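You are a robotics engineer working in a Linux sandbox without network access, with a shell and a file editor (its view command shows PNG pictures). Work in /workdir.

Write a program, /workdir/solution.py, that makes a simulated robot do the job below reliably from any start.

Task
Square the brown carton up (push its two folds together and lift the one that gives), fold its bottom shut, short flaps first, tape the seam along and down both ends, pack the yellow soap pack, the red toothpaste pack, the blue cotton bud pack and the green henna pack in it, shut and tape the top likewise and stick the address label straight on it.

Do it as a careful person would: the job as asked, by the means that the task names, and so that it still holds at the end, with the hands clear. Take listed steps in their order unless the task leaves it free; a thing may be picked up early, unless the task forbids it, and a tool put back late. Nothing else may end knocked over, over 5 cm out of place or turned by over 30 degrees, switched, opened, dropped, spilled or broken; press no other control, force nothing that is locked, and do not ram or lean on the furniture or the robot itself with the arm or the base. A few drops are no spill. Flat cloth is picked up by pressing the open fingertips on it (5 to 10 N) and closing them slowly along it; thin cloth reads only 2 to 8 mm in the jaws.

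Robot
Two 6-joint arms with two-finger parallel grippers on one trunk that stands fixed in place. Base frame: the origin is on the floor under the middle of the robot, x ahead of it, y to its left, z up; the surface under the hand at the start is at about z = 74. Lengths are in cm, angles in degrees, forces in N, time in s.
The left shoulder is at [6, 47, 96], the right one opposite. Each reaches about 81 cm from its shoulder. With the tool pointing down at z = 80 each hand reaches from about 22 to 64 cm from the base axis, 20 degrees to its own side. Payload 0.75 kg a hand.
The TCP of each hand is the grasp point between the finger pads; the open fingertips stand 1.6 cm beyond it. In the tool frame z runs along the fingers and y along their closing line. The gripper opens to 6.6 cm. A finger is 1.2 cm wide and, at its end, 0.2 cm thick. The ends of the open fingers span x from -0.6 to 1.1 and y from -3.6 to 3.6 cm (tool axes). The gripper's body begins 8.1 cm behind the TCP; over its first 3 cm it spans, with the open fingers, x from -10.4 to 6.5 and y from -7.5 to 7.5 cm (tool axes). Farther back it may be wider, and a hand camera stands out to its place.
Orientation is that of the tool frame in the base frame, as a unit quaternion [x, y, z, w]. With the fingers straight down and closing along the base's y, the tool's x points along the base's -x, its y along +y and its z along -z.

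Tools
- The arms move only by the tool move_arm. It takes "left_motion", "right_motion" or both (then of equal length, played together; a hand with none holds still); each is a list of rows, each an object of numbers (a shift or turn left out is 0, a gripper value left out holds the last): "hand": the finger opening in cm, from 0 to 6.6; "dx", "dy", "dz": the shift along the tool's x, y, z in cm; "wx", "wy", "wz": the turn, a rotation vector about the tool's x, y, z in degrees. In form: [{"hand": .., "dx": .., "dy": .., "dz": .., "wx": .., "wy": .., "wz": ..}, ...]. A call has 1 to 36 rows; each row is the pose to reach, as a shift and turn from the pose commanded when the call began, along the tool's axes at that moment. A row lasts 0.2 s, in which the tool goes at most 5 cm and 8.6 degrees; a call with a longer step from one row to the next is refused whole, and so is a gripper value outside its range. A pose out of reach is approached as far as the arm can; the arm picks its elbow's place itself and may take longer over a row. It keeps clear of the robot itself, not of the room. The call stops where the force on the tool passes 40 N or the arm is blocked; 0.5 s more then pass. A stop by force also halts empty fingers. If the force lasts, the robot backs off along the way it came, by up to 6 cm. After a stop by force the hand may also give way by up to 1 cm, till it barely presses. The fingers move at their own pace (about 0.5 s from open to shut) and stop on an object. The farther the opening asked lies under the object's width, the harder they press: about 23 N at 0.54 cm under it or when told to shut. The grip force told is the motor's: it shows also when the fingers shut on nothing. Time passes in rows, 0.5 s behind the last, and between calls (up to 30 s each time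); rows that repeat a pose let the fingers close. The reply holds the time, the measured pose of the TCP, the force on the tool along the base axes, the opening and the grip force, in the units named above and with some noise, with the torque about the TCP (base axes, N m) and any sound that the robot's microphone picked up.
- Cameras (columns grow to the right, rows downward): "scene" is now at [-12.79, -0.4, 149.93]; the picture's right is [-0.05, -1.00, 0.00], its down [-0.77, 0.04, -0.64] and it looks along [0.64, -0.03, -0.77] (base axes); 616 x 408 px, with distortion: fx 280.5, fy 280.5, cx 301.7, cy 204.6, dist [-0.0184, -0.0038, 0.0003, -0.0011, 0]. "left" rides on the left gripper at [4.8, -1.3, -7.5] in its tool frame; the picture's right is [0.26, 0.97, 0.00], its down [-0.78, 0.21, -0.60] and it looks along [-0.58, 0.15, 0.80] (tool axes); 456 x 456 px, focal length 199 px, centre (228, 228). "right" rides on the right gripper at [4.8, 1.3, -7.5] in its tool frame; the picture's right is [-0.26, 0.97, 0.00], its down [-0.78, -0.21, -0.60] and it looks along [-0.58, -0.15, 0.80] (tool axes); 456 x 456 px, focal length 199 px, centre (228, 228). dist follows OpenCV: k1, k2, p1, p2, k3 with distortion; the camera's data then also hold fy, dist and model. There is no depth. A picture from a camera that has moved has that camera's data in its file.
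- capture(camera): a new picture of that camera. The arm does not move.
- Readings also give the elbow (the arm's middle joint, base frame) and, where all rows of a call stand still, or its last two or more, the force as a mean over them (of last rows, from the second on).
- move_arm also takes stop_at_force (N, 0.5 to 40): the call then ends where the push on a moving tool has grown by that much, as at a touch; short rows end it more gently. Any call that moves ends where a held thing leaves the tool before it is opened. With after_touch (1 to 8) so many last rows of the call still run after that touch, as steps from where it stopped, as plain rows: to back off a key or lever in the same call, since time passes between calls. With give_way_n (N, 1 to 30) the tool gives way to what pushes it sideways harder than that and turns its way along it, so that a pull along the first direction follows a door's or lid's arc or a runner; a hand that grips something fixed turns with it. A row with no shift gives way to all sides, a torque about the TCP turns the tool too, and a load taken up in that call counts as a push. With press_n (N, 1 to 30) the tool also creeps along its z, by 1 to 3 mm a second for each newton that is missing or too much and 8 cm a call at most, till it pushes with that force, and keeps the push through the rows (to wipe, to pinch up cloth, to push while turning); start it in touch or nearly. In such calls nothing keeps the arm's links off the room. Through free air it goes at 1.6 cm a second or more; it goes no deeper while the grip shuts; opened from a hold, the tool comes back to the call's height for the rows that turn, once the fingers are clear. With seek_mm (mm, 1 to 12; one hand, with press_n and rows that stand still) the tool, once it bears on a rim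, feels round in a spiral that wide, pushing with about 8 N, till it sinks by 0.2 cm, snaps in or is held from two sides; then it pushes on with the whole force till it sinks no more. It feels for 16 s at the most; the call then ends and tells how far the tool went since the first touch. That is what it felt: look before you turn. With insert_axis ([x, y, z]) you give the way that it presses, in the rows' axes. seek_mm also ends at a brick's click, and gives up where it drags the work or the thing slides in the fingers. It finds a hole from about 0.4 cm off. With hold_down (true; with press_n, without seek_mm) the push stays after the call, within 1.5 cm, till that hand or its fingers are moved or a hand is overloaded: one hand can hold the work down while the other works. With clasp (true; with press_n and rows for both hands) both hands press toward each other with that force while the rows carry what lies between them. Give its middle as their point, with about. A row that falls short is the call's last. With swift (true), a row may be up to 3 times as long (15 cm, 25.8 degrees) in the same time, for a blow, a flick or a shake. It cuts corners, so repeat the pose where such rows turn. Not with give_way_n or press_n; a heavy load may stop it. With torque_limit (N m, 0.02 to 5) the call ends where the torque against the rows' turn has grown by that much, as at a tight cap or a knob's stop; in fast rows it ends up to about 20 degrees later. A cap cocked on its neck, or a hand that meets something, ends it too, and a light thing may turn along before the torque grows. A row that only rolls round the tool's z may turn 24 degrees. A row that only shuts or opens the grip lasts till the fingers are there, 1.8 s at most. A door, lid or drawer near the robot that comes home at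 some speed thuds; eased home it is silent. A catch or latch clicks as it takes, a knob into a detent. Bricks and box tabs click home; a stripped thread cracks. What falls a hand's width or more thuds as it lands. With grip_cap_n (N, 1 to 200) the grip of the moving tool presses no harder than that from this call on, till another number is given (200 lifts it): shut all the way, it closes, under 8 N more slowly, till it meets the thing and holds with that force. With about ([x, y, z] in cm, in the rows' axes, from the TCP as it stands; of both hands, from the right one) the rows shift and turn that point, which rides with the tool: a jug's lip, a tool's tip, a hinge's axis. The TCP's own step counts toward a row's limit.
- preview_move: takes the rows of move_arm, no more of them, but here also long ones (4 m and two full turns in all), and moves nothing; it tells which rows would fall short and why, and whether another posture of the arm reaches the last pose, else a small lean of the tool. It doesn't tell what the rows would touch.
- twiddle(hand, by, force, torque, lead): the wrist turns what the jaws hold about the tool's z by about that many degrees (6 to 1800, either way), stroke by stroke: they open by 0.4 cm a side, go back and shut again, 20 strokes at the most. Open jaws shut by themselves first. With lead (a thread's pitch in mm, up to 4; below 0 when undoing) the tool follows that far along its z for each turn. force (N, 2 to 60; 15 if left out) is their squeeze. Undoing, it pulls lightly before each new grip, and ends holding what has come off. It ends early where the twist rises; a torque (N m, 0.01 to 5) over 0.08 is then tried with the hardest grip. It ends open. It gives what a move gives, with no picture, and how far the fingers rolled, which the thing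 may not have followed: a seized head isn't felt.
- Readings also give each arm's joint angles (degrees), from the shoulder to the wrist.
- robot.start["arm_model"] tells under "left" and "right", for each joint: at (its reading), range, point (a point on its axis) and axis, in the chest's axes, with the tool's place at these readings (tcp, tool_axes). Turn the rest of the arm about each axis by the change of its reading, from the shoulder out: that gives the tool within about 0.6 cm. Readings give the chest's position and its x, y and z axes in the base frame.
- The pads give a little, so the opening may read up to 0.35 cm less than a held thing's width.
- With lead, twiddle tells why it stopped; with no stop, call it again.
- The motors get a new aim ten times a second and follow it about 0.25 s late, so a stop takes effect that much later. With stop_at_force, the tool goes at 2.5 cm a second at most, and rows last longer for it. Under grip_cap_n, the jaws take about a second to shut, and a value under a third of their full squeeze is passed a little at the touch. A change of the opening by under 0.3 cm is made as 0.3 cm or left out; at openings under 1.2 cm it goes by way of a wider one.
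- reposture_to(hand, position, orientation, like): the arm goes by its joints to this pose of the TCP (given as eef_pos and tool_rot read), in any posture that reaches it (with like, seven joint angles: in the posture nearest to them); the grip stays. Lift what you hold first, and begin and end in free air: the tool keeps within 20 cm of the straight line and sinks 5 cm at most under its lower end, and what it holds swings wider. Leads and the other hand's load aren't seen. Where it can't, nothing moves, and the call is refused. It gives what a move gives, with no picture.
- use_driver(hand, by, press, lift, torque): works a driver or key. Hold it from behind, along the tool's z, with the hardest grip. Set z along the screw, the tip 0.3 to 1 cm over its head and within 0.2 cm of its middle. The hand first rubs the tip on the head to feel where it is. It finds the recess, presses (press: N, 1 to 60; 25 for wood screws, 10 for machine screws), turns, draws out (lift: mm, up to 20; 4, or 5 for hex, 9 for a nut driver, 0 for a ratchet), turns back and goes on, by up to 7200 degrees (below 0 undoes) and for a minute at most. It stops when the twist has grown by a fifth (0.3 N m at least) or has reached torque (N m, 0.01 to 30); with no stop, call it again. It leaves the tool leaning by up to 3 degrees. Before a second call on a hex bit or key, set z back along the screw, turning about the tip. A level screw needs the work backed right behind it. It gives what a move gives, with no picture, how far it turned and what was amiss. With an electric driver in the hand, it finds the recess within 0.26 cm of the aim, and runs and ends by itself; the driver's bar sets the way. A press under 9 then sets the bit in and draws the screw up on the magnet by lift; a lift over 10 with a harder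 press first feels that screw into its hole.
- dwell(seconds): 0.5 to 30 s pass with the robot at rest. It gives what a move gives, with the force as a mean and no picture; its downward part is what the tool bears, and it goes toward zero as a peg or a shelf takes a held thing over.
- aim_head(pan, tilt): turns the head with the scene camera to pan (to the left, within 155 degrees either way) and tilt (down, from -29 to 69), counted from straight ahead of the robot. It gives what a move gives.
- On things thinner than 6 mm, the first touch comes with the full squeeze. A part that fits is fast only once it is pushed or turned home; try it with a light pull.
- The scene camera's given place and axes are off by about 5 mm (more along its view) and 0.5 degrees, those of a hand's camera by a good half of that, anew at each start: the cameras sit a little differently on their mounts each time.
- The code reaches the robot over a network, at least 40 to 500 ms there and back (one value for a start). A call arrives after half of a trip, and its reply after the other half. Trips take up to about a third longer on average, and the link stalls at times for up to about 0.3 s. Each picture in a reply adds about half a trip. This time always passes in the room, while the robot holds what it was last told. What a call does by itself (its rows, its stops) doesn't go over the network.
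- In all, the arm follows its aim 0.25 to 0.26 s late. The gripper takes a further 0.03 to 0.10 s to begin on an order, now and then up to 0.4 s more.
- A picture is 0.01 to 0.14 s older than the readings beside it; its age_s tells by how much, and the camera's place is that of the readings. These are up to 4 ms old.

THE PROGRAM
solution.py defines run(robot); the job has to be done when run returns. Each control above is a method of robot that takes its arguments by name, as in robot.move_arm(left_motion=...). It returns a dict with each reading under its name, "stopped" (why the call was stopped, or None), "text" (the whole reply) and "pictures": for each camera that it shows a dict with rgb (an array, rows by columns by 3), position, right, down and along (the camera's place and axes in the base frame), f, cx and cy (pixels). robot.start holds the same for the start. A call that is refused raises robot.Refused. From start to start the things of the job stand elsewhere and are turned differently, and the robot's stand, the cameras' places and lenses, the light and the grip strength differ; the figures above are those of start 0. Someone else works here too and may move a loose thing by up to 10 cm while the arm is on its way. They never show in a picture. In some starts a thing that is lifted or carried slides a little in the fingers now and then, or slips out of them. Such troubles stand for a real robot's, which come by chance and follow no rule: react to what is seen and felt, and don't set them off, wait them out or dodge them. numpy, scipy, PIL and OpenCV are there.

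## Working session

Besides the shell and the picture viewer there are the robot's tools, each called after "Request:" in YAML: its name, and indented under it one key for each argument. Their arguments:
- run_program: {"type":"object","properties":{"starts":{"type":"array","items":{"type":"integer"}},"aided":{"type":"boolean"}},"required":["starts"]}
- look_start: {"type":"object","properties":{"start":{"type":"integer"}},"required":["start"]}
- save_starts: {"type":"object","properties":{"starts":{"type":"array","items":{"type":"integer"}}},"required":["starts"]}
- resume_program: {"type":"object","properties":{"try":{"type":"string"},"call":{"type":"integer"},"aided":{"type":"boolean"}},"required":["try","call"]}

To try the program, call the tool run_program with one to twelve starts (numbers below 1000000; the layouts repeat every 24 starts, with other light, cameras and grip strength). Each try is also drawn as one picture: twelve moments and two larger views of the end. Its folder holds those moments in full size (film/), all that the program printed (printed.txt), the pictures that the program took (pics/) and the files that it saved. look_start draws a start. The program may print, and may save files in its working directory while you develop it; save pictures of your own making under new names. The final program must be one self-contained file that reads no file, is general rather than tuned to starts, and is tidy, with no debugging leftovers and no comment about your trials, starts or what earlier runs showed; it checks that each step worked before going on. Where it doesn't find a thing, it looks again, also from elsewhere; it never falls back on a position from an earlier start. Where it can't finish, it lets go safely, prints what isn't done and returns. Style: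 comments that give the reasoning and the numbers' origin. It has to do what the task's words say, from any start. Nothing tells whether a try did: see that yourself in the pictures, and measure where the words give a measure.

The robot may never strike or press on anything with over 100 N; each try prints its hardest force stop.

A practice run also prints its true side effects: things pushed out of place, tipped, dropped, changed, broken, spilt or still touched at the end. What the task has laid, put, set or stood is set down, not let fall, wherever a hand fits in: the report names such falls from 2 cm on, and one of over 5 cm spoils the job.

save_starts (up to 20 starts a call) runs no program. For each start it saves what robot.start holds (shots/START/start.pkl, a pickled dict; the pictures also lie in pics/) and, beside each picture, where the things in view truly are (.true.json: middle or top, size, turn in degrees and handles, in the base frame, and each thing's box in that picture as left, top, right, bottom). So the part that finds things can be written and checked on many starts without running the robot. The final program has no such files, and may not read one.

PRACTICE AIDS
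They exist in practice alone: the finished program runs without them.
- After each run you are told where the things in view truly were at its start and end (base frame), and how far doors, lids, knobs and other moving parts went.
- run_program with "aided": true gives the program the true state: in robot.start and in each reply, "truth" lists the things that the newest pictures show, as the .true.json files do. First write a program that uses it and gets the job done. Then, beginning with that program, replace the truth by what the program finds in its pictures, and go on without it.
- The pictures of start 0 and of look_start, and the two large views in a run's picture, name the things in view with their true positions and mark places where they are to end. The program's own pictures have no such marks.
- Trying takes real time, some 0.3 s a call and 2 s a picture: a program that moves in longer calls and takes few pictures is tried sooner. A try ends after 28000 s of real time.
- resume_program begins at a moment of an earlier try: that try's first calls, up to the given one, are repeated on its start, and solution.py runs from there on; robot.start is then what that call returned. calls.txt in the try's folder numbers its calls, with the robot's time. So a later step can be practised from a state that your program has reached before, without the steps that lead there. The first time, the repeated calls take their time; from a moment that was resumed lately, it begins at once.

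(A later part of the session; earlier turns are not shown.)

```bash
cd /workdir && sed -n 431,860p src/job.py
```

```text
    def on_long_flap(self, side, angle, push=1.0, gap=0.0):
        """Closed fingers near the edge of the long flap on the hand's own side, with that share of the
        push that the crease needs."""
        box = self.box
        rest = box.flaps[OWN_FLAP[side]]
        angle = max(angle, rest)
        point, normal = box.on_flap(OWN_FLAP[side], angle, 5.8)
        if box.stance == UPRIGHT and side == "right":
            # In line with where the left hand holds the carton, or it would swing round that point.
            point = point - 4 * box.u
        R = aim(box.yaw - 90 * SIDE[side] + (25 if side == "left" else 5), np.interp(angle, (-50, 0, 90), (20, 30, 42)))
        # A fingertip is 1.7 cm wide, so its corner touches first.
        return self.touch(side, point + (gap + 0.85 * abs(R[:, 0] @ normal)) * normal, R,
                          -push * crease_torque(angle, rest) / 5.8 * normal, 0)

    def fold_long_flaps(self, *sides):
        """Comes at the flaps from the side, under them if they are spread, and keeps them pressed flat.
        The carton slides more easily than a flap folds, so one alone needs the other hand pressing it down."""
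        near = {side: self.on_long_flap(side, -90, 0, 1.2) for side in sides}
        back = lambda out, up: {side: (p + out * SIDE[side] * self.box.n + up * UP, R, 0) for side, (p, R, _) in near.items()}
        first = min(self.box.flaps[OWN_FLAP[side]] for side in sides)
        way = together([{side: self.on_long_flap(side, angle, push) for side in sides}
                        for angle, push in ((first, 1), (-35, 1), (-18, 1), (0, 1), (15, 1), (30, 1), (50, 0.9), (70, 0.7), (90, 0.9))
                        if angle >= first])
        self.travel(then=way, **back(5, 10))
        self.go(**together([back(4, 0), near]))
        self.go(step=1, **way)

    def fold_top_short_flaps(self):
        """The packs leave room to overbend the far flap only. The left hand keeps the near one down
        on the packs, which also keeps the carton still, until a long flap lies over it."""
        box = self.box
        R = aim(box.yaw, 45)

        def on_near_flap(angle, radius, force, gap=0.0):
            point, normal = box.on_flap(NEAR, angle, radius)
            return self.touch("left", point + 2.7 * box.n + (gap + 0.85 * abs(R[:, 0] @ normal)) * normal, R, -force * normal, 0)
        far_hand = lambda *how: self.straddle(box, "right", *how, lean=12)
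        self.travel(left=on_near_flap(0, 9, 0, 5), right=far_hand(6, 9, 6.6))
        self.go(left=on_near_flap(0, 5.5, 0, 2), right=far_hand(*self.SWEEP[0], 6.6))
        # The right hand only braces the carton until the left one bears on the packs.
        self.go(step=1, left=[on_near_flap(*how) for how in ((30, 5.5, 4), (60, 5.5, 4), (90, 5.2, 5), (106, 5, 22))],
                right=[far_hand(2.6, 4.6, 6.6), far_hand(2.6, 4.6, 6.6), far_hand(3.2, 4.8, 6.6)])
        self.go(step=1, right=[far_hand(out, height, 6.6) for out, height in self.SWEEP[1:]])
        self.jaws("right", 0.6)
        self.arms.wait(5)
        self.go(step=1.5, right=[far_hand(0, -2.2, grip) for grip in (2, 4, 6)] + [far_hand(0, 4, 6), far_hand(0, 10, 6)])

    def shut(self):
        """Folds the long flaps over the short ones. They spring half open again, less so after 15 s flat."""
        def step(attempt):
            self.shift_to(self.tape_place)
            short_open = self.box.stance == UPRIGHT and min(self.box.flaps[:2]) < 78
            if short_open:
                self.spread_long_flaps()
            box = self.box
            if short_open:
                self.fold_top_short_flaps()
                self.fold_long_flaps("right")
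                self.go(step=1, right=self.on_long_flap("right", 90, 2.1))
                self.go(step=1.5, left=self.off("left", 2.5 * UP - 1.5 * box.u, 5 * UP - 6 * box.u, 14 * UP - 6 * box.u + 3 * box.n))
                self.fold_long_flaps("left")
            else:
                self.fold_long_flaps(*SIDE)
            self.arms.wait(12)
            self.box = box.but(flaps=(90, 90, 0, 0))
            self.go(step=1.5, **together([{side: self.on_long_flap(side, *how) for side in SIDE} for how in ((75, 0.3), (50, 0, 1.5))]))
            self.go(**{side: self.shifted(side, 5 * UP + 7 * s * box.n) for side, s in SIDE.items()})
            self.park()
            self.look(box.but(flaps=(95, 95, 54, 54)), LEFT, RIGHT)
        self.attempts("folding the long flaps", lambda: min(self.box.flaps[2:]) > 42, step)

    def hold_flaps(self, press):
        """The left hand presses the flaps shut at the near end, one finger on each."""
        box = self.box
        hand = lambda lift, force, grip: self.touch("left", box.top - 6.5 * box.u + (0.6 + lift) * UP, aim(box.yaw, 45), -force * UP, grip)
        self.travel(left=hand(9, 0, 6))
        self.go(step=1, left=[hand(4, 0, 6), hand(2, 7, 5.5), hand(0, press, 5)])

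    # ------------------------------------------------------------ taping

    def take_gun(self):
        """Takes the handle like a pencil, close to the roll. The gun then tips in the jaws until the
        handle's end rests against the hand, which makes the hold firm."""
        def gripped(centre, yaw):
            """Pointing straight away from its shoulder, the upturned wrist would be at its stop. The hand
            keeps to the right of that line, and the jaws turn the gun with them."""
            grip = centre + turn(UP, yaw) @ GUN_GRIP
            yaw = np.clip(azimuth(grip - SHOULDER["right"]) - 4.5, yaw - 20, yaw)
            return grip - turn(UP, yaw) @ GUN_GRIP, yaw

        def hand(place, height):
            centre, yaw = gripped(*place)
            return centre + turn(UP, yaw) @ GUN_GRIP + height * UP, aim(yaw, 48, 180), 6

        for attempt in range(3):
            place = self.approach("right", "tape gun", self.eyes.gun, hand)
            self.gun_home = self.gun_home or gripped(*place)
            self.go(step=1, right=hand(place, 0))
            self.jaws("right", 0, 4)
            if 1.7 < self.arms.opening("right") < 2.5:
                self.arms.loaded = True
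                self.gun_in_hand = aim(0, 38, 180).T
                self.roller = self.gun_in_hand @ (ROLLER - GUN_GRIP)
                self.go(step=1.5, right=self.shifted("right", 4 * UP))
                self.travel(right=self.shifted("right", 11 * UP))
                return self.sight_gun()
            self.jaws("right", 6)
            self.go(right=hand(place, 12))
            self.park("right")
        raise Trouble("the tape gun can't be gripped")

    def sight_gun(self):
        seen = self.eyes.held_gun(self.roller, self.gun_in_hand)
        if not seen:
            raise Trouble("the tape gun is not in the hand")
        self.roller, self.gun_in_hand = seen

    def twist(self, force):
        """The gun twists about the hand's axis, so that the roller gives way by 0.37 cm for each newton."""
        way = unit(np.cross(UP, self.roller))
        return -0.37 * (force @ way) * way

    def with_gun(self, point, axes, force=NO_FORCE):
        R = axes @ self.gun_in_hand.T
        return self.touch("right", point, R, force, at=self.roller + self.twist(R.T @ force))

    def put_gun_back(self):
        centre, yaw = self.gun_home
        if self.where("right", self.roller)[1] > centre[1] + 8:
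            # Round by the carton's right, for the gun swings low on the direct way.
            box = self.box
            self.travel(right=self.with_gun(box.top + 12 * UP - 12 * box.n - 4 * box.u, gun_axes(box.yaw + 180, 65)))
        axes = turn(UP, yaw)
        place = centre + axes @ ROLLER
        self.travel(right=self.with_gun(place + 13 * UP, axes))
        self.sight_gun()
        # Nearer than 35 cm, the hand's cameras would meet the robot's own body.
        place[0] += max(0, 35.2 - self.with_gun(place, axes)[0][0])
        self.go(step=1.5, right=[self.with_gun(place + up * UP, axes) for up in (11, 3)])
        self.arms.go(step=0.7, right=self.with_gun(place - 0.3 * UP, axes))
        self.arms.loaded = False
        self.gun_home = None
        self.jaws("right", 5)
        self.go(right=self.shifted("right", 11 * UP))
        self.park("right")

    def roller_at(self, along, height, pitch, force=NO_FORCE):
        """along: from the middle of the carton's top toward the robot."""
        box = self.box
        return self.with_gun(box.top - along * box.u + height * UP + self.aside * box.n, gun_axes(box.yaw + 180, pitch), force)

    def follow_gun(self, force):
        """The gun may pivot in the jaws, which takes the roller off the seam."""
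        roller, _ = self.eyes.held_gun(self.roller, self.gun_in_hand) or (self.roller, None)
        across = self.gun_in_hand[:, 2]
        self.roller = self.roller + ((roller - self.roller - self.twist(self.arms.cmd["right"][1].T @ force)) @ across) * across

    def tape_far_wall(self):
        """The gun leans over the roller, so that the plate behind it clears the rim. The tape takes only
        in line with the seam, and is then heard unrolling."""
        u, roller = self.box.u, self.roller_at
        self.go(step=1.5, right=[roller(-15.5, 2, 94), roller(-15.5, 0, 100)])
        self.sight_gun()
        self.arms.trim("right")
        push = 5
        for self.aside in (0, 1.4, -1.4, 0):
            self.go(step=1.5, right=roller(-14.8, -5.8, 111))
            self.arms.heard = ""
            # The roller must not sink while it is pressed on, for the tape parts where its way turns round.
            self.go(step=0.7, hold=6, right=roller(-END, -4, 111, -push * u))
            self.go(step=0.5, right=roller(-END, 0.5, 109, -push * u))
            # Where the wall really is: the arm and the gun share the give like two springs in a row.
            lead = END - (self.arms.cmd["right"][0] + self.arms.cmd["right"][1] @ self.roller - self.box.top) @ u
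            gone = END - (self.where("right", self.roller) - self.box.top) @ u
            slid = np.clip(gone - 0.31 * push * (lead - gone) / (lead - 0.31 * push), -2, 2)
            self.box = self.box.but(x=self.box.x - slid * u[0], y=self.box.y - slid * u[1])
            if "rip" in self.arms.heard:
                return
            self.go(step=1, right=roller(-14.8, -0.5, 109))
        raise Trouble("the tape does not stick to the far wall")

    def tape_near_wall(self):
        """Pressed on within 1 cm of the rim, the roller would catch there, so it starts lower."""
        u, roller, first = self.box.u, self.roller_at, self.aside
        self.go(step=0.5, right=[roller(11.5, 1.5, 31, -3 * UP - u), roller(13.6, 2.2, 28)])
        self.sight_gun()
        for self.aside in (first, first + 1.4, first - 1.4):
            self.go(step=0.7, right=[roller(13.6, 0.3, 26), roller(13.4, -1.5, 25)])
            self.arms.heard = ""
            self.go(step=0.5, right=[roller(END, -2.2, 25, 6 * u), roller(END, -5.8, 25, 6 * u)])
            if "rip" in self.arms.heard:
                return
            self.go(step=0.7, right=roller(13.8, -4, 25))
        raise Trouble("the tape does not stick to the near wall")

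    def lay_strip(self, press):
        """One strip: up the far wall, along the seam and down the near wall. The left hand holds the flaps
        shut at the near end and, once the tape has passed the middle, from the side. Its fingers slip on
        card, so the carton stays put only by its friction on the table: 0.35 of the hand's press."""
        u, n, roller = self.box.u, self.box.n, self.roller_at
        side_hold = lambda aside, lift, force: self.touch("left", self.box.top + 3 * u + aside * n + (0.5 + lift) * UP,
                                                          aim(self.box.yaw - 46, 40), -force * UP, 0)
        self.aside, down = 0.0, -5 * UP - u
        way = [roller(-13, -5, 111), roller(0, 1, 80), roller(11, 1, 35), roller(13, -4, 25)]
        self.travel(then=dict(right=way), right=roller(-15.5, 6, 86))
        self.tape_far_wall()
        self.go(step=0.7, right=[roller(-END, 1.5, 106, -2 * u), roller(-12.4, 3, 102), roller(-10.3, 2.7, 96)])
        self.go(step=0.7, right=[roller(-9.5, 1.4, 92, -5 * UP), roller(1.5, 1.4, 80, down)])
        self.go(step=2, left=self.off("left", 2.5 * UP, 3 * UP - 3 * u + 12 * n))
        self.travel(left=side_hold(9, 3, 0))
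        self.go(step=1, left=[side_hold(5.2, 1.5, 0), side_hold(5.2, 0, press - 6)])
        self.follow_gun(down)
        self.go(step=0.8, right=[roller(6, 1.4, 60, down), roller(10, 1.5, 36, down)])
        self.go(step=1, left=[side_hold(5.2, 1, 0), side_hold(1.5, 1, 0), side_hold(1.5, 0, press)])
        self.follow_gun(down)
        self.tape_near_wall()
        # The tape parts at the blade once the gun has drawn some 8 cm of it free.
        self.arms.go(step=1, right=[roller(14, -4, 40), roller(17, -3, 58)])

    def tape(self):
        def step(attempt):
            self.shut()
            self.shift_to(self.tape_place)
            # Bottom up, the carton stands on two flaps, which sway from about 20 N on.
            press = 17 if self.box.stance == INVERTED else 22
            self.hold_flaps(press)
            self.take_gun()
            self.lay_strip(press)
            self.arms.go(step=2, right=self.roller_at(17, 8, 60))
            self.go(step=2, left=self.off("left", 3 * UP, 7 * UP + 8 * self.box.n))
            self.park("left")
            self.put_gun_back()
            self.look(self.box.but(flaps=(90, 90, 90, 90)))
        self.attempts("taping", lambda: self.eyes.taped(self.box), step)

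    # ------------------------------------------------------------ filling

    def turn_over(self):
        """Clasps the long walls and turns the carton end over end: the right hand rolls, the left is the pivot."""
        def step(attempt):
            start, goal = self.box, Carton(UPRIGHT, **self.pack_place)

            def hands(k, force, gap=0.0, lift=0.0):
                box = start.between(goal, k)
                rolled = turn(box.n, 180 * (k - 1))
                clear = max((RIM_LONG + FLAP) * cos(180 * k), -(RIM_LONG + CARD) * cos(180 * k)) + 11.35 * sin(180 * k)
                c = vec(box.x, box.y, TABLE + clear + lift) + rolled @ UP
                return dict(left=self.touch("left", c + (8.25 + gap) * box.n, aim(box.yaw - 64, 32), -force * box.n, 0),
                            right=self.touch("right", c - (8.25 + gap) * box.n, turn(box.n, 10) @ rolled @ aim(box.yaw + 90, 28 * (2 * k - 1)),
                                             force * box.n, 6.6))
            way = together([hands(k, 10, lift=3.5) for k in np.linspace(0, 1, 16)] + [hands(1, 10, lift=2)])
            self.travel(then=way, **hands(0, 0, 3.5, 8))
            self.confirm()
            self.go(**hands(0, 0, 2.5))
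            self.go(step=1, **hands(0, 10))
            self.turned = goal
            # The clasp creeps under the carton's weight, so the turn is done in 4 s.
            self.go(step=4, swing=14, options=dict(swift=True), **way)
            self.go(step=0.7, **hands(1, 10))
            self.go(step=1, **hands(1, 0, 3))
            self.go(**hands(1, 0, 5, 14))
            self.park()
            self.look(goal)
        self.attempts("turning the carton over", lambda: self.box.stance == UPRIGHT, step)

    def spread_long_flaps(self):
        """Bends both long flaps outward, since the hand is as wide as the carton."""
        def step(attempt):
            box = self.box

            def hands(angle, radius, gap, push=0.0):
                poses = {}
                for side, which in OWN_FLAP.items():
                    point, normal = box.on_flap(which, angle or np.clip(box.flaps[which], 0, 25), radius)
                    force = push * crease_torque(-angle, 0) / radius
                    R = aim(box.yaw - 90 * SIDE[side], 68, 90)
                    if side == "left":
                        R = turn(box.n, -15) @ R
                    poses[side] = self.touch(side, point - (CARD + gap) * normal, R, force * normal, 0)
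                return poses
            way = together([hands(*how) for how in ((0, 5, 2.8), (0, 5, 1.5, 1), (-30, 5, 0.5, 0.7), (-55, 5, 0, 0.7), (-95, 5, 0, 0.7))])
            self.travel(then=way, **hands(0, 11, 3))
            self.confirm()
            self.go(step=1, **way)
            self.go(step=1.5, **together([hands(-70, 6, 1), hands(-50, 8, 2), hands(-15, 13, 1)]))
            self.park()
            self.look(box.but(flaps=(0, 0, -48, -48)), LEFT, RIGHT)
        self.attempts("spreading the flaps", lambda: max(self.box.flaps[2:]) < -30, step)

    def take_pack(self, name):
        def hand(place, height):
            centre, yaw, size = place
            grip = centre + (size[2] / 2 - 0.5) * UP
            return grip + height * UP, within_reach("left", [grip + 16 * UP], aim(yaw, 82), heading(yaw + 90), most=20), 6.6

        for attempt in range(3):
            place = self.approach("left", name, partial(self.eyes.pack, name), hand)
            self.go(step=1, left=hand(place, 0))
            self.jaws("left", 0, 4)
            if abs(self.arms.opening("left") - place[2][1]) < 0.5:
                self.arms.loaded, self.pack_home = True, self.arms.cmd["left"]
                self.go(left=self.shifted("left", 16.5 * UP))
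                return place
            self.jaws("left", 6.6)
            self.go(left=hand(place, 12))
            self.park("left")
        raise Trouble(f"the {name} can't be gripped")

    def put_pack_back(self):
        p, R = self.pack_home
        self.go(left=[self.shifted("left", (96 - self.arms.cmd["left"][0][2]) * UP), (p + 17 * UP, R), (p + 3 * UP, R)])
        self.arms.go(step=1, left=(p, R))
        self.arms.loaded = False
        self.jaws("left", 6.6)
        self.go(left=(p + 12 * UP, R))

    def pack(self, name, aside, floor):
        """Two packs side by side and two on top of them, all lengthwise and toward the near end, so that
        the far flap can swing down past them."""
        def step(attempt):
            self.shift_to(self.pack_place)
            self.spread_long_flaps()
            _, yaw, (_, width, height) = self.take_pack(name)
            box = self.look()
            # The hand leans toward the carton's middle, so that the outer finger's knuckle clears the wall.
            R = turn(box.u, math.copysign(10, aside)) @ turn(UP, box.yaw - yaw) @ self.arms.cmd["left"][1]
            place = box.centre - 2.3 * box.u + aside * box.n + (floor + height - 0.5 - RIM_SHORT) * UP
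            above = lambda z: (place - (z - place[2]) * vec(*(R[:2, 2] * 0.3), -1), R)
            # In between the short flaps, which reach as high as the hand can carry the pack.
            self.go(left=[(level(box.centre - box.u + 14 * box.n) + 95.5 * UP, R), above(94)])
            self.confirm()
            self.go(step=1.5, left=above(88))
            self.settle("left")
            self.go(step=1, left=(place, R))
            self.arms.loaded, self.pack_home = False, None
            self.jaws("left", width + 0.8)
            self.go(step=2, left=above(95))
            if self.eyes.packed(name, box, place[2]):
                packed.append(name)
            self.go(left=self.shifted("left", vec(0, 22, 3)))
            self.park("left")
        packed = []
        self.attempts(f"packing the {name}", lambda: name in packed, step)

    def fill(self):
        for name, aside, floor in zip(PACKS, (2.7, -3.0, 2.9, -3.0), (0.1, 0.1, 3.3, 3.3)):
            self.pack(name, aside, floor)
        self.look()

    # ------------------------------------------------------------ the label

    def take_label(self):
        """Pinches the end that overhangs the feeder, and peels the label off upward."""
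        def hand(before, height, grip):
            point = centre - before * heading(yaw) + height * UP
            # Close to the shoulder, the wrist clears the robot's body only if the hand is steeper.
            return self.touch("right", point, aim(yaw, np.clip(20 + 2.4 * (39.5 - point[0]), 20, 44), 90), grip=grip)

        centre, yaw = self.find("right", "label", self.eyes.label)
        self.arms.repost("right", arm_postures("right", *hand(8, 9, 6.6)[:2])[0][1])
        self.go(hold=2, right=hand(8, 8, 6.6))
        # The hand's camera tells the place better, the scene camera the direction.
        close = self.eyes.label((centre, yaw))
        if not close or math.dist(close[0], centre) > 2.2:
            raise Trouble("the label is not where it was seen")
        centre = close[0]
        self.go(right=hand(8, 0, 3))
        self.settle("right")
        self.go(step=1, right=hand(4, 0, 3))
        self.jaws("right", 0, 4)
        self.go(step=0.7, right=[hand(4 + back, up, 0) for back, up in ((1, 2), (2.5, 5), (3, 9))])

    def label(self):
        """Lays the label along the seam on the right flap. It hangs from the fingers at 30 degrees, so its
        far end touches first, and the left hand holds that end while the right one lets go."""
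        def step(attempt):
            nonlocal held
            on_the_way = vec(42, -35, 98), aim(0, 20, 90)
            if held:
                self.arms.repost("right", arm_postures("right", *on_the_way)[0][1])
            else:
                self.shift_to(self.label_place)
                self.take_label()
            box, held = self.box, True
            place = box.top - 3.1 * box.n - 3.6 * box.u
            hand = lambda up: self.touch("right", place + up * (UP + 0.13 * box.u), aim(box.yaw, 14, 90))
            self.go(step=2, right=[on_the_way, hand(9)])
            self.confirm()
            held = self.eyes.held_label(self.where("right"), box)
            if not held:
                raise Trouble("the label is not in the hand")
            self.go(step=0.7, right=hand(0.7))
            dab = lambda along, aside, lift, force=0: self.touch("left", box.top + along * box.u + aside * box.n + lift * UP,
                                                                 aim(box.yaw - 60, 45), -force * UP, 0)
            self.travel(left=dab(4.5, -2.3, 6))
            self.go(step=1, left=dab(4.5, -2.3, 0, 6))
            self.jaws("right", 1)
            held = False
            # The label's glue holds the lower finger until it has drawn back by 4 cm.
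            self.go(step=0.7, right=[self.shifted("right", -4.5 * box.u), self.shifted("right", -7 * box.u + 5 * UP)])
            self.go(right=[self.shifted("right", 10 * UP), self.shifted("right", 10 * UP + vec(12, -28, 0))])
            self.go(step=1, left=dab(4.5, -2.3, 3))
            for along in (2, -1, -4):
                self.go(step=1.5, left=[dab(along, -3.2, 2.5), dab(along, -3.2, 0, 5), dab(along, -3.2, 2.5)])
            self.go(left=self.shifted("left", 8 * UP))
            self.park("left")
            self.look()
        held = False
        self.attempts("sticking the label on", lambda: self.eyes.label_on(self.box), step)
        if abs(self.eyes.label_on(self.box)[1] - self.box.yaw) > 7:
            raise Trouble("the label is not straight")

    def steps(self):
        return [("finding the carton", self.survey),
                ("squaring the carton up", self.square_up),
                ("standing it bottom up", self.stand_up),
                ("folding the bottom's short flaps", self.fold_bottom_short_flaps),
                ("shutting and taping the bottom", self.tape),
                ("turning it over", self.turn_over),
                ("packing", self.fill),
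                ("shutting and taping the top", self.tape),
                ("sticking the label on", self.label)]
```

```bash
cd /workdir && cat src/model.py src/eyes.py
```

```text
# ---------------------------------------------------------------- the carton

TABLE = 74.0
CARD = 0.35                          # the card's thickness; the creases lie on its inner face
LENGTH, WIDTH = 22.0, 15.0           # inside
RIM_LONG, RIM_SHORT = 4.8, 4.42      # from the walls' middle to the creases of the long and short flaps
FLAP = 7.5
LYING, INVERTED, UPRIGHT = "lying", "bottom up", "upright"


class Carton:
    """Where the carton is and how it is folded. u runs along its long walls, n to the left of that.
    corner: the angle between its walls. flaps: the upper near, far, left and right flap, in degrees
    inward from straight up. Lying, x and y are the middle of the wall on the table."""

    def __init__(self, stance, x, y, yaw, corner=90.0, flaps=(0, 0, 0, 0)):
        self.stance, self.x, self.y, self.yaw, self.corner, self.flaps = stance, x, y, yaw, corner, tuple(flaps)
        self.u, self.n = heading(yaw), heading(yaw + 90)
        if stance == LYING:
            self.rise = self.u * cos(corner) + UP * sin(corner)
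            self.centre = vec(x, y, TABLE + CARD) + WIDTH / 2 * self.rise
        else:
            self.centre = vec(x, y, TABLE + RIM_LONG + (FLAP if stance == INVERTED else 0.25))
        self.top = self.centre + (RIM_LONG + CARD) * UP

    def but(self, **changes):
        fields = dict(stance=self.stance, x=self.x, y=self.y, yaw=self.yaw, corner=self.corner, flaps=self.flaps)
        return Carton(**{**fields, **changes})

    def between(self, other, k):
        return self.but(**{f: getattr(self, f) + k * (getattr(other, f) - getattr(self, f)) for f in ("x", "y", "yaw")})

    def near(self, other, cm, degrees):
        return math.hypot(self.x - other.x, self.y - other.y) < cm and abs(self.yaw - other.yaw) < degrees

    def on_flap(self, which, angle, radius):
        """A point on the outer face of an upper flap at that angle, and the face's normal."""
        inward = (self.u, -self.u, -self.n, self.n)[which]
        half, rim = (LENGTH / 2, RIM_SHORT) if which in (NEAR, FAR) else (WIDTH / 2, RIM_LONG)
        normal = UP * sin(angle) - inward * cos(angle)
        along = UP * cos(angle) + inward * sin(angle)
        return self.centre - half * inward + rim * UP + radius * along + CARD * normal, normal

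    def panels(self):
        """The middle plane of each wall and its upper and lower flap, as rows of (corner, edge, edge)."""
        if self.stance == LYING:
            across, up = self.rise, -self.n
            outward = (self.rise @ self.u * UP - self.rise[2] * self.u, UP)
        else:
            across, up = heading(self.yaw + self.corner), UP
            outward = (heading(self.yaw + self.corner + 90), self.n)
        lower = 90 if self.stance == UPRIGHT else 0
        walls = ((-LENGTH / 2 * self.u, across, WIDTH, outward[0], RIM_SHORT),
                 (LENGTH / 2 * self.u, across, WIDTH, -outward[0], RIM_SHORT),
                 (WIDTH / 2 * across, self.u, LENGTH, outward[1], RIM_LONG),
                 (-WIDTH / 2 * across, self.u, LENGTH, -outward[1], RIM_LONG))
        rows = []
        for (middle, run, span, out, rim), upper in zip(walls, self.flaps):
            middle = self.centre + middle
            # The walls reach 0.1 cm past the creases, and the slots take 0.37 cm off each side of a flap.
            rows.append((middle - (span / 2 + 0.1) * run - rim * up + CARD / 2 * out, (span + 0.2) * run, 2 * rim * up))
            for way, angle in ((up, upper), (-up, lower)):
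                corner = middle - (span / 2 - 0.37) * run + rim * way + CARD / 2 * (out * cos(angle) + way * sin(angle))
                rows.append((corner, (span - 0.74) * run, FLAP * (way * cos(angle) - out * sin(angle))))
        return np.array(rows)

    def corners(self):
        panels = self.panels()
        return panels[:, None, 0] + np.array([(0, 0), (1, 0), (1, 1), (0, 1)]) @ panels[:, 1:]


NEAR, FAR, LEFT, RIGHT = range(4)


# ---------------------------------------------------------------- the other things

BOARD = TABLE + 0.8                  # the packs and the tape gun lie on boards
# Length, width, height and colour.
PACKS = {"soap": (8.5, 5.2, 3.2, "yellow"), "toothpaste": (13.5, 3.8, 3.2, "red"),
         "cotton buds": (8.0, 5.0, 3.6, "blue"), "henna": (10.0, 5.0, 3.4, "green")}
LABEL, FEEDER = (11.4, 7.6), 82.3    # the label's size, and its height on the feeder


def block(centre, *size):
    return np.add(centre, np.array([(a, b, c) for a in (-0.5, 0.5) for b in (-0.5, 0.5) for c in (-0.5, 0.5)]) * size)


def drum(x, y, radius, *heights):
    return np.array([(x + radius * cos(a), y + radius * sin(a), z) for z in heights for a in range(0, 360, 10)])


# The tape gun's frame, as it lies: x from the handle to the nose, y toward the roll, z up.
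GUN_HALF = 2.9
ROLL, HUB = drum(3.52, 0.98, 5.27, -2.4, 2.4), drum(3.52, 0.98, 3.7, 2.4)
HANDLE = np.vstack([block((-8.6, -1.56, 0), *size) for size in ((13.4, 1.5, 1.9), (12.7, 2.2, 1.9), (12.7, 1.5, 2.6))])
ROLLER = vec(13.85, -4.75, 0)


# ---------------------------------------------------------------- seeing

# Colours against the table's white, as measured in the pictures: log red/green, log green/blue, their
# spread, and the least and greatest brightness.
PALETTE = {"white": (0, 0, 0.05, 0.36, 9), "dark": (-0.03, -0.04, 0.08, 0, 0.33),
           "card": (0.2, 0.29, 0.045, 0.12, 0.7), "board": (0.09, 0.23, 0.035, 0.4, 9),
           "tape": (0.4, 0.72, 0.1, 0.12, 9), "red": (0.95, 0.08, 0.22, 0.08, 9),
           "yellow": (0.15, 0.88, 0.12, 0.25, 9), "cream": (0.1, 0.52, 0.07, 0.3, 9),
           "green": (-0.5, 0.5, 0.2, 0.1, 9), "blue": (-0.45, -0.3, 0.16, 0.36, 9), "navy": (-0.35, -0.55, 0.14, 0, 0.38)}


class View:
    """A picture and its camera. white: the table's colour in that camera; found here if not given."""

    def __init__(self, picture, white=None):
        self.origin = vec(*picture["position"])
        self.axes = np.array([picture[k] for k in ("right", "down", "along")], float).T
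        self.focal = vec(picture["f"], picture.get("fy", picture["f"]))
        self.middle = vec(picture["cx"], picture["cy"])
        self.dist = vec(*picture.get("dist", (0,) * 5))
        rgb = cv2.GaussianBlur(np.asarray(picture["rgb"], np.float32), (0, 0), 0.7)
        if white is None:
            table = sample(rgb, self.pixels(np.mgrid[36:66, -28:22, TABLE:TABLE + 1].reshape(3, -1).T))
            least = table.min(1)
            white = np.median(table[least >= np.percentile(least[least > 0], 88)], axis=0)
        self.white = white
        self.rgb = rgb / np.float32(white)
        self.bright = self.rgb.mean(2)
        r, g, b = np.log(self.rgb + 0.02).transpose(2, 0, 1)
        grain = (0.012 / (self.rgb[..., 1] + 0.02)) ** 2
        odds = {}
        for name, (rg, gb, spread, least, most) in PALETTE.items():
            outside = np.maximum(0, np.maximum(least - self.bright, self.bright - most))
            variance = spread ** 2 + grain
            odds[name] = np.exp(-((r - g - rg) ** 2 + (g - b - gb) ** 2) / (2 * variance) - (outside / 0.05) ** 2) / variance
        total = sum(odds.values()) + 0.01
        self.share = {name: (odd / total).astype(np.float32) for name, odd in odds.items()}

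    def pixels(self, points):
        local = (points - self.origin) @ self.axes
        flat = local[..., :2] / np.maximum(local[..., 2:], 0.5)
        k1, k2, p1, p2, _ = self.dist
        r2 = np.minimum((flat ** 2).sum(-1, keepdims=True), 3)
        slant = p1 * flat[..., 1:] + p2 * flat[..., :1]
        return (flat * (1 + k1 * r2 + k2 * r2 ** 2 + 2 * slant) + r2 * vec(p2, p1)) * self.focal + self.middle

    def on_level(self, pixel, z):
        """Roughly the point at the height z that a pixel shows."""
        ray = self.axes @ np.r_[(pixel - self.middle) / self.focal, 1]
        return self.origin + ray * (z - self.origin[2]) / ray[2]

    def moved(self, origin, axes):
        other = copy.copy(self)
        other.origin, other.axes = origin, axes
        return other

    def evidence(self, **weights):
        return sum(np.float32(weight) * self.share[name] for name, weight in weights.items())


def sample(image, pixels):
    at = np.float32(pixels).reshape(len(pixels), -1, 2)
    return cv2.remap(image, at, None, cv2.INTER_LINEAR).reshape(pixels.shape[:-1] + image.shape[2:])


def climb(score, start, steps, rounds=2):
    """The values near start with the highest score. steps: how far off each may well be."""
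    best, steps = vec(*start), vec(*steps)
    for k in range(rounds):
        corners = np.vstack([np.zeros(len(best)), np.eye(len(best)) * (-0.5) ** k])
        found = minimize(lambda z: -score(best + z * steps), corners[0], method="Nelder-Mead",
                         options=dict(initial_simplex=corners, xatol=0.02, fatol=1e9, maxfev=70 * len(best)))
        best = best + found.x * steps
    return best


class Window:
    """The part of a view round some points, enlarged so that a fraction of a pixel counts."""

    def __init__(self, view, points, margin, zoom, *maps):
        self.view, self.zoom = view, zoom
        at, size = view.pixels(points.reshape(-1, 3)), view.bright.shape[::-1]
        self.low = np.clip(at.min(0) - margin, 0, np.subtract(size, 4)).astype(int)
        (x0, y0), (x1, y1) = self.low, np.clip(at.max(0) + margin, self.low + 4, size).astype(int)
        self.maps = [cv2.resize(image[y0:y1, x0:x1], None, fx=zoom, fy=zoom) for image in maps]

    def paint(self, parts, numbers=None):
        """Which of the convex parts, each given by its corners, covers each pixel; later ones lie on top."""
        canvas = np.zeros(self.maps[0].shape, np.uint8)
        for corners, number in zip(parts, numbers or [1] * len(parts)):
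            at = (self.view.pixels(corners) - self.low + 0.5) * self.zoom - 0.5
            cv2.fillConvexPoly(canvas, cv2.convexHull(np.int32(at * 16)), number, shift=4)
        return canvas

    def score(self, parts, numbers=None):
        """The evidence under the parts, in pixels of the picture. A part's number tells its map, from 1 on."""
        canvas = self.paint(parts, numbers)
        return sum(cv2.mean(image, mask)[0] * cv2.countNonZero(mask) for image, mask in
                   ((image, np.uint8(canvas == k + 1)) for k, image in enumerate(self.maps))) / self.zoom ** 2


def outline(view, parts, inside, reach, spacing=6):
    """Looks for the true outline of convex parts within reach pixels of where they are thought to be. Gives
    points on the parts' outline, where each is seen, and the outline's normal there. inside: a map that
    is 1 on the thing, -1 on what may lie round it and 0 on what may hide it."""
    points, normals = [], []
    for corners in parts:
        at = view.pixels(corners)
        ring = cv2.convexHull(np.float32(at), returnPoints=False)[:, 0]
        for a, b in zip(ring, np.roll(ring, -1)):
            n = min(round(np.linalg.norm(at[b] - at[a]) / spacing), 100)
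            points += [corners[a] + (corners[b] - corners[a]) * (k + 0.5) / n for k in range(n)]
            normals += [unit((at[b] - at[a])[::-1] * (1, -1)) for _ in range(n)]
    points, normals = np.reshape(points, (-1, 3)), np.reshape(normals, (-1, 2))
    at = view.pixels(points)
    window = Window(view, points, 9999, 2, inside)
    beyond = sample(window.paint(parts), 2 * (at + 1.2 * normals) + 0.5) == 0
    steps = np.arange(-reach - 3, reach + 3.1, 0.5)
    lines = at[:, None] + steps[:, None] * normals[:, None]
    colour, belongs = sample(view.rgb, lines), sample(inside, lines)
    # Each place on a line is judged by the colours 2 px to either side, and then set on the steepest change.
    clear = np.minimum(belongs[:, :-8], -belongs[:, 8:])
    slope = np.linalg.norm(colour[:, 5:-3] - colour[:, 3:-5], axis=2)
    merit = (clear > 0.4) * slope * np.exp(-0.5 * (steps[4:-4] / reach) ** 2)
    best = merit[:, 2:-2].argmax(1)[:, None] + np.arange(5)
    weights = np.take_along_axis(slope, best, 1) ** 3 + 1e-12
    shift = (steps[4:-4][best] * weights).sum(1) / weights.sum(1)
    found = beyond & (merit[:, 2:-2].max(1) > 0)
    return points[found], (at + shift[:, None] * normals)[found], normals[found]


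class CartonFinder:
    """Fits the carton's panels to a scene picture: they must cover what has the card's colour, and their
    visible edges must lie on steps in brightness."""

    # Of each wall and its two flaps; an edge that two panels share counts half for each.
    SHARES = np.tile([0.5, 0.5, 0.5, 0.5] + 2 * [0.5, 1, 1, 1], 4)[:, None]

    def __init__(self, view, clutter=None, dark=-0.3):
        self.view = view
        # The card's inner face has the colour of the packs' board, so it counts once the board is known as clutter.
        self.card = view.evidence(card=1, white=-1, board=-0.3 if clutter is None else 1, dark=dark)
        if clutter is not None:
            self.card[clutter] = np.minimum(self.card[clutter], 0)
        shade = np.log(view.bright + 0.03)
        self.slope = np.dstack([cv2.Sobel(shade, -1, *way) / 8 for way in ((1, 0), (0, 1))])

    def edges(self, panels):
        corner, a, b = panels.transpose(1, 0, 2)
        starts, runs = np.stack([corner, corner + b, corner, corner + a], 1), np.stack([a, a, b, b], 1)
        points = (starts[:, :, None] + runs[:, :, None] * np.linspace(0.05, 0.95, 12)[:, None]).reshape(-1, 3)
        # A point is hidden where the ray to it passes through a panel well in front of it.
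        normal = np.cross(a, b)
        inverse = np.linalg.inv(np.stack([a, b, normal / np.linalg.norm(normal, axis=1, keepdims=True)], 1))
        eye, rays = (self.view.origin - corner)[:, None] @ inverse, (points - self.view.origin) @ inverse
        way = -eye[..., 2] / rays[..., 2]
        hit = np.abs(eye[..., :2] + way[..., None] * rays[..., :2] - 0.5).max(-1) < 0.5
        seen = ~(hit & (way < 0.992)).any(0).reshape(-1, 12)
        at = self.view.pixels(points).reshape(-1, 12, 2)
        run = (at[:, -1] - at[:, 0]) / 11
        length = np.linalg.norm(run, axis=1, keepdims=True) + 1e-6
        step = np.abs(sample(self.slope, at) @ (run[:, ::-1] * (1, -1) / length)[..., None])[..., 0]
        # The edges of a panel that is seen edge-on fall together, and must not claim the same step again.
        facing = np.repeat(np.clip(np.abs(eye[..., 2]) / 14, 0.2, 1), 4)[:, None]
        return (self.SHARES * facing * seen * length * (step / (step + 0.04) - 0.3)).sum()

    def fit(self, expected, loose=(), rough=False):
        """The carton that fits best near the expected one, and its score. loose: the flaps that may have moved."""
        window = Window(self.view, expected.corners(), 60, 1 if rough else 2, self.card)
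        lying = expected.stance == LYING

        def build(values):
            x, y, yaw, corner, *flaps = values
            return expected.but(x=x, y=y, yaw=yaw, corner=np.clip(corner, 2, 135), flaps=flaps)

        def score(values, edges=4):
            box = build(values)
< truncated lines 278-321 >
...          fits += [self.fit(guess, () if stance == LYING else (LEFT, RIGHT, NEAR, FAR)) for guess, _ in best]
        return max(fits, key=lambda fit: fit[1])

    def misfit(self, box):
        """The share of the carton's outline that is not card, plus the card round it that it leaves out."""
        corners = box.corners()
        window = Window(self.view, corners, 15, 1, self.card)
        covered, card = window.paint(corners) > 0, window.maps[0]
        return (np.maximum(card, 0)[~covered].sum() + np.maximum(-card - 0.3, 0)[covered].sum()) / max(covered.sum(), 1)


def plan(edge, z):
    """A grid over the table at the height z, 0.3 cm fine."""
    return np.mgrid[edge - 2:edge + 48:0.3, -75:75:0.3, z:z + 1][..., 0].transpose(1, 2, 0)


def patches(view, image, z, edge, least, most):
    """The middles of a map's patches over the table, if they lie at the height z, and have an area within these limits."""
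    cells = plan(edge, z)
    outlines = cv2.findContours(np.uint8(sample(image, view.pixels(cells)) > 0.5), cv2.RETR_LIST, cv2.CHAIN_APPROX_NONE)[0]
    return [cells[points[:, 0, 1], points[:, 0, 0]].mean(0) for points in outlines if least < 0.09 * cv2.contourArea(points) < most]


def lay(view, parts, maps, centre, yaw, numbers=None, leeway=1.5):
    """Shifts and turns a thing on its level until its parts lie on their colours. Gives its middle, its
    direction, and the mean evidence under it."""
    def placed(values):
        return [part @ turn(UP, values[2]).T + vec(*values[:2], centre[2]) for part in parts]
    start = vec(*centre[:2], yaw)
    scale = view.focal[0] / np.linalg.norm(centre - view.origin)
    window = Window(view, np.concatenate(placed(start)), 4 * leeway * scale, 3 if scale < 6 else 1, *maps)
    best = climb(lambda values: window.score(placed(values), numbers), start, leeway * vec(1, 1, 7))
    area = cv2.countNonZero(window.paint(placed(best))) / window.zoom ** 2
    return vec(*best[:2], centre[2]), best[2], window.score(placed(best), numbers) / max(area, 1)


def snap(view, parts, maps, origin, axes, spread, reaches):
    """Shifts and turns a thing until its parts' outlines fit the picture. spread: how far it may well be
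    off, in cm and degrees along its own axes. Gives its origin and axes, and how many outline points fit."""
    def pose(x):
        return origin + axes @ x[:3], axes @ rotation(x[3:])

    def seen_from(x):
        p, R = pose(x)
        return view.moved((view.origin - p) @ R, R.T @ view.axes)

    def misses(x):
        return ((seen_from(x).pixels(points) - seen) * normals).sum(1)

    x = np.zeros(6)
    for reach in reaches:
        points, seen, normals = map(np.concatenate, zip(*(outline(seen_from(x), [part], image, reach) for part, image in zip(parts, maps))))
        noise = max(1, reach / 4)
        x = least_squares(lambda x: np.r_[np.arcsinh(2 * misses(x) / noise) / 2, x / spread], x, x_scale=spread, max_nfev=8).x
    return *pose(x), np.sum(np.abs(misses(x)) < 1)


class Eyes:
    def __init__(self, arms):
        self.arms = arms
        self.white = {}
        self.clutter = self.edge = None
        # How each camera truly sits against what is told of it: shift and turn, a hand's in its tool frame.
        self.error = {camera: np.zeros(6) for camera in ("scene", *SIDE)}
        self.mount = {}
        for side in SIDE:
            (p, R), picture = arms.reading(side), arms.last["pictures"][side]
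            self.mount[side] = R.T @ (picture["position"] - p), R.T @ np.transpose([picture[k] for k in ("right", "down", "along")])

    def shot(self, camera):
        """A picture with the camera's place as told, and for a hand the joint readings that go with it."""
        view = View(self.arms.picture(camera), self.white.get(camera))
        self.white[camera] = view.white
        if camera == "scene":
            return camera, view, None
        origin, axes = self.mount[camera]
        R = view.axes @ axes.T
        return camera, view, self.arms.angles(camera, (view.origin - R @ origin, R))

    def placed(self, shot, error, offset):
        camera, view, angles = shot
        shift, swing = error[camera][:3], rotation(error[camera][3:])
        if camera == "scene":
            return view.moved(view.origin + shift, swing @ view.axes)
        (p, R, _), (origin, axes) = arm_chain(camera, angles + offset[camera]), self.mount[camera]
        return view.moved(p + R @ (origin + shift), R @ swing @ axes)

    def view(self, camera="scene"):
        return self.placed(self.shot(camera), self.error, self.arms.offset)

    def calibrate(self, shots, box):
        """Finds the joints' offsets and the cameras' errors with which the flat carton's outline fits all
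        the pictures at once. Returns the share of the outline that then fits to a pixel."""
        # What each unknown may well be: the carton's place, three cameras' errors, two arms' offsets.
        spread = np.r_[2, 2, 2, [0.35] * 3, [0.35] * 3, 2 * [0.3, 0.3, 0.6, 0.3, 0.3, 0.3], 2 * [1, 0.5, 0.5, 3, 3, 3]]
        middle = box.corners().mean((0, 1))

        def unpack(x):
            return dict(zip(self.error, x[3:21].reshape(3, 6))), dict(zip(SIDE, x[21:].reshape(2, 6)))

        def views(x):
            # Moving the cameras against the carton comes to the same as moving the carton.
            back = turn(UP, -x[2])
            placed = [self.placed(shot, *unpack(x)) for shot in shots]
            return [view.moved(middle + back @ (view.origin - middle - vec(*x[:2], 0)), back @ view.axes) for view in placed]

        def misses(x):
            return np.concatenate([((view.pixels(points) - seen) * normals).sum(1) for view, (points, seen, normals) in zip(views(x), found)])

        x = np.zeros(len(spread))
        for reach in (25, 12, 5, 3):
            found = [outline(view, box.corners(), view.evidence(card=1, board=1, white=-1), reach) for view in views(x)]
            noise = max(1.5, reach / 3)
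            x = least_squares(lambda x: np.r_[np.arcsinh(3 * misses(x) / noise) / 3, x / spread], x, x_scale=spread, max_nfev=6).x
        self.error, offset = unpack(x)
        for side in SIDE:
            self.arms.correct(side, offset[side])
        return np.mean(np.abs(misses(x)) < 1)

    # ------------------------------------------------------------ the carton

    def flat_carton(self):
        """Finds the carton as it lies at first, and notes all else that has a colour as clutter."""
        view = self.view()
        finder = CartonFinder(view)
        box, _ = finder.search(Carton(LYING, 40, 0, -90, corner=2))
        own = Window(view, box.centre, 9999, 1, view.bright).paint(box.corners())
        coloured = np.uint8(view.evidence(white=1, dark=1) < 0.5)
        self.clutter = cv2.dilate(coloured, np.ones((5, 5))) > cv2.dilate(own, np.ones((7, 7)))
        return box

    def carton(self, expected, loose=(), *others):
        """The carton, as expected or, if that fits badly, anywhere and perhaps like one of the others."""
        self.latest = self.view()
        finder = CartonFinder(self.latest, self.clutter)
        # Upright and open, or bottom up and shut, it has nearly the same outline, so both are always tried.
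        fit = finder.fit(expected, loose)
        fit = max([fit] + [finder.fit(other.but(x=at.x, y=at.y, yaw=at.yaw), loose) for other in others for at in (other, fit[0])],
                  key=lambda fit: fit[1])
        if finder.misfit(fit[0]) > 0.045:
            wider = finder.search(expected, *others)
            if wider[1] > fit[1] + 100:
                fit = wider
        return fit[0]

    def still_there(self, box):
        """The hands are in the picture, so only a clearly better fit elsewhere counts as a move."""
        self.latest = self.view()
        finder = CartonFinder(self.latest, self.clutter, dark=0)
        found, _ = finder.fit(box, rough=True)
        window = Window(self.latest, box.corners(), 60, 1, finder.card)
        return found.near(box, 0.8, 3) or window.score(found.corners()) < window.score(box.corners()) + 200

    def taped(self, box):
        """Whether the last look at the carton showed tape all along its seam and down its near wall."""
        seam = [box.top + along * box.u for along in np.arange(-10, 10.1)]
        wall = [box.top - (LENGTH / 2 + CARD) * box.u - down * UP for down in (1.5, 2, 2.5)]
        across = np.arange(-1, 1.1, 0.5)[:, None] * box.n
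        return all(sample(self.latest.evidence(tape=1, yellow=1), self.latest.pixels(np.array(points)[:, None] + across)).mean() > 0.7
                   for points in (seam, wall))

    def table_edge(self):
        """Where the bright table top begins, ahead of the robot."""
        view = self.view()
        xs, ys = np.arange(18, 50, 0.25), np.arange(-30, 25)
        at = view.pixels(np.stack(np.broadcast_arrays(xs, ys[:, None], TABLE), 2))
        bright = sample(view.bright * view.share["white"], at)
        # Its front face shows about half as bright.
        top = cv2.erode(np.uint8(bright > 0.7), np.ones((1, 5)), anchor=(0, 0))
        first = xs[top.argmax(1)][top.any(1)]
        self.edge = np.percentile(first, 30) if len(first) else xs[0]
        return self.edge

    # ------------------------------------------------------------ the other things

    def pack(self, name, near=None):
        """A pack's middle, direction and size as it lies. near: where the left hand's camera is to look for it."""
        *size, colour = PACKS[name]
        view = self.view("left" if near else "scene")
        own = view.evidence(yellow=1, cream=1, tape=0.6 if near else 0) if colour == "yellow" else view.share[colour]
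        # Its white band and the glare on its gloss tell nothing, as the table is white too.
        others = {other[3]: 0.5 for other in PACKS.values() if other[3] != colour}
        image = own - view.evidence(board=1, card=0.7, white=0.05, **others) * (view.bright < 0.85)
        if near:
            guesses = [near]
        else:
            top = size[0] * size[1]
            whole = cv2.morphologyEx(own, cv2.MORPH_CLOSE, np.ones((4, 4)))
            guesses = [(middle - 0.8 * UP, yaw, size) for middle in patches(view, whole, BOARD + size[2] / 2 + 0.8, self.edge, 0.6 * top, 2.8 * top)
                       for yaw in (0, 60, 120) if middle[1] > -25]
        fits = [(*lay(view, [block(0, *size)], [image], centre, yaw), size) for centre, yaw, size in guesses]
        centre, yaw, fit, size = max(fits, key=lambda fit: fit[2], default=(0, 0, 0, 0))
        return (centre, yaw if near else wrap(yaw + 30, 180) - 30, size) if fit > 0.2 else None

    def packed(self, name, box, z):
        """Whether the left hand's camera sees the pack's colour inside the carton, at about the height z."""
        view = self.view("left")
        inside = np.mgrid[-LENGTH / 2:LENGTH / 2:0.25, -WIDTH / 2:WIDTH / 2:0.25].transpose(1, 2, 0) @ (box.u, box.n)
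        return sample(view.share[PACKS[name][3]], view.pixels(vec(box.x, box.y, z) + inside)).sum() * 0.25 ** 2 > 3

    def gun(self, near=None):
        """The lying tape gun's middle and direction. near: where the right hand's camera is to look for it."""
        view = self.view("right" if near else "scene")
        plain = view.evidence(white=1, dark=0.5, card=0.5, board=0.5)
        maps = view.evidence(tape=1, yellow=1) - plain - view.share["red"], view.share["red"] - plain - view.share["tape"]
        guesses = [near] if near else [(hub - 2.4 * UP - turn(UP, yaw) @ ROLL.mean(0), yaw) for yaw in range(-90, 91, 45)
                                       for hub in patches(view, view.share["red"], BOARD + GUN_HALF + 2.4, self.edge, 15, 60) if hub[1] < 5]
        centre, yaw, fit = max((lay(view, [ROLL, HUB, HANDLE], maps, *guess, [1, 2, 2]) for guess in guesses),
                               key=lambda fit: fit[2], default=(0, 0, 0))
        return (centre, yaw) if fit > 0.5 else None

    def held_gun(self, roller, axes):
        """The roller's place and the gun's axes in the right hand's frame, from about these; None if it is gone."""
        camera, view, _ = self.shot("right")
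        origin, mount = self.mount[camera]
        view = view.moved(origin + self.error[camera][:3], rotation(self.error[camera][3:]) @ mount)
        red, roll = view.share["red"], view.evidence(tape=1, yellow=1, card=1)
        maps = view.evidence(tape=1, yellow=1, red=1, card=0.5, white=-1), red - roll, red - roll - view.evidence(white=1, dark=1)
        origin, axes, count = snap(view, (ROLL, HUB, HANDLE), maps, roller - axes @ ROLLER, axes,
                                   vec(1, 1, 1, 8, 5, 5), (45, 30, 20, 10, 5, 3))
        self.count = count
        return (origin + axes @ ROLLER, axes) if count > 70 else None

    def label(self, near=None):
        """The label's middle and direction on its feeder. near: where the right hand's camera is to look for it."""
        view = self.view("right" if near else "scene")
        paper = np.clip((view.bright - 0.35) / 0.25, 0, 1) * view.share["white"]
        # Unlike the white table, the label has its feeder's dark rim all round it.
        sizes, maps = (np.add(LABEL, 1.4), LABEL), [2 - 4 * paper, 2 * paper - 1]
        if not near:
            cells = plan(self.edge, FEEDER)[:, :200]
            around = np.mgrid[-9:9.1:0.3, -9:9.1:0.3].transpose(1, 2, 0)
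            found = []
            for yaw in range(-35, 36, 7):
                outer, inner = ((np.abs(around @ turn(UP, yaw)[:2, :2]) < np.divide(size, 2)).all(2) for size in sizes)
                match = sum(cv2.filter2D(sample(image, view.pixels(cells)), -1, np.float32(part))
                            for image, part in zip(maps, (outer & ~inner, inner)))
                found.append((match.max(), cells.reshape(-1, 3)[match.argmax()], yaw))
            near = max(found, key=lambda place: place[0])[1:]
        centre, yaw, fit = lay(view, [block(0, *size, 0) for size in sizes], maps, *near, [1, 2], leeway=0.7)
        return (centre, yaw) if fit > 0.7 else None

    def paper_over(self, box):
        """Where the last picture of the carton shows paper before its top; past its edge the table would pass for that."""
        view = self.latest
        paper = view.evidence(white=1, card=-1, tape=-1, board=-1) * (view.bright > 0.3)
        return paper * Window(view, box.top, 9999, 1, paper).paint([box.top + block(0, LENGTH, WIDTH, 0) @ turn(UP, box.yaw).T])

    def held_label(self, tip, box):
        """Whether the label hangs from that fingertip over the carton."""
        hanging = block(0, *LABEL, 0) @ turn([0, 1, 0], 30).T
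        return lay(self.latest, [hanging], [self.paper_over(box)], tip + 3.8 * box.u - 2.2 * UP, box.yaw, leeway=0.7)[2] > 0.3

    def label_on(self, box):
        """The label's middle and direction on the carton."""
        centre, yaw, fit = lay(self.latest, [block(0, *LABEL, 0)], [self.paper_over(box)], box.top - 3 * box.n, box.yaw)
        return (centre, yaw) if fit > 0.4 else None
```

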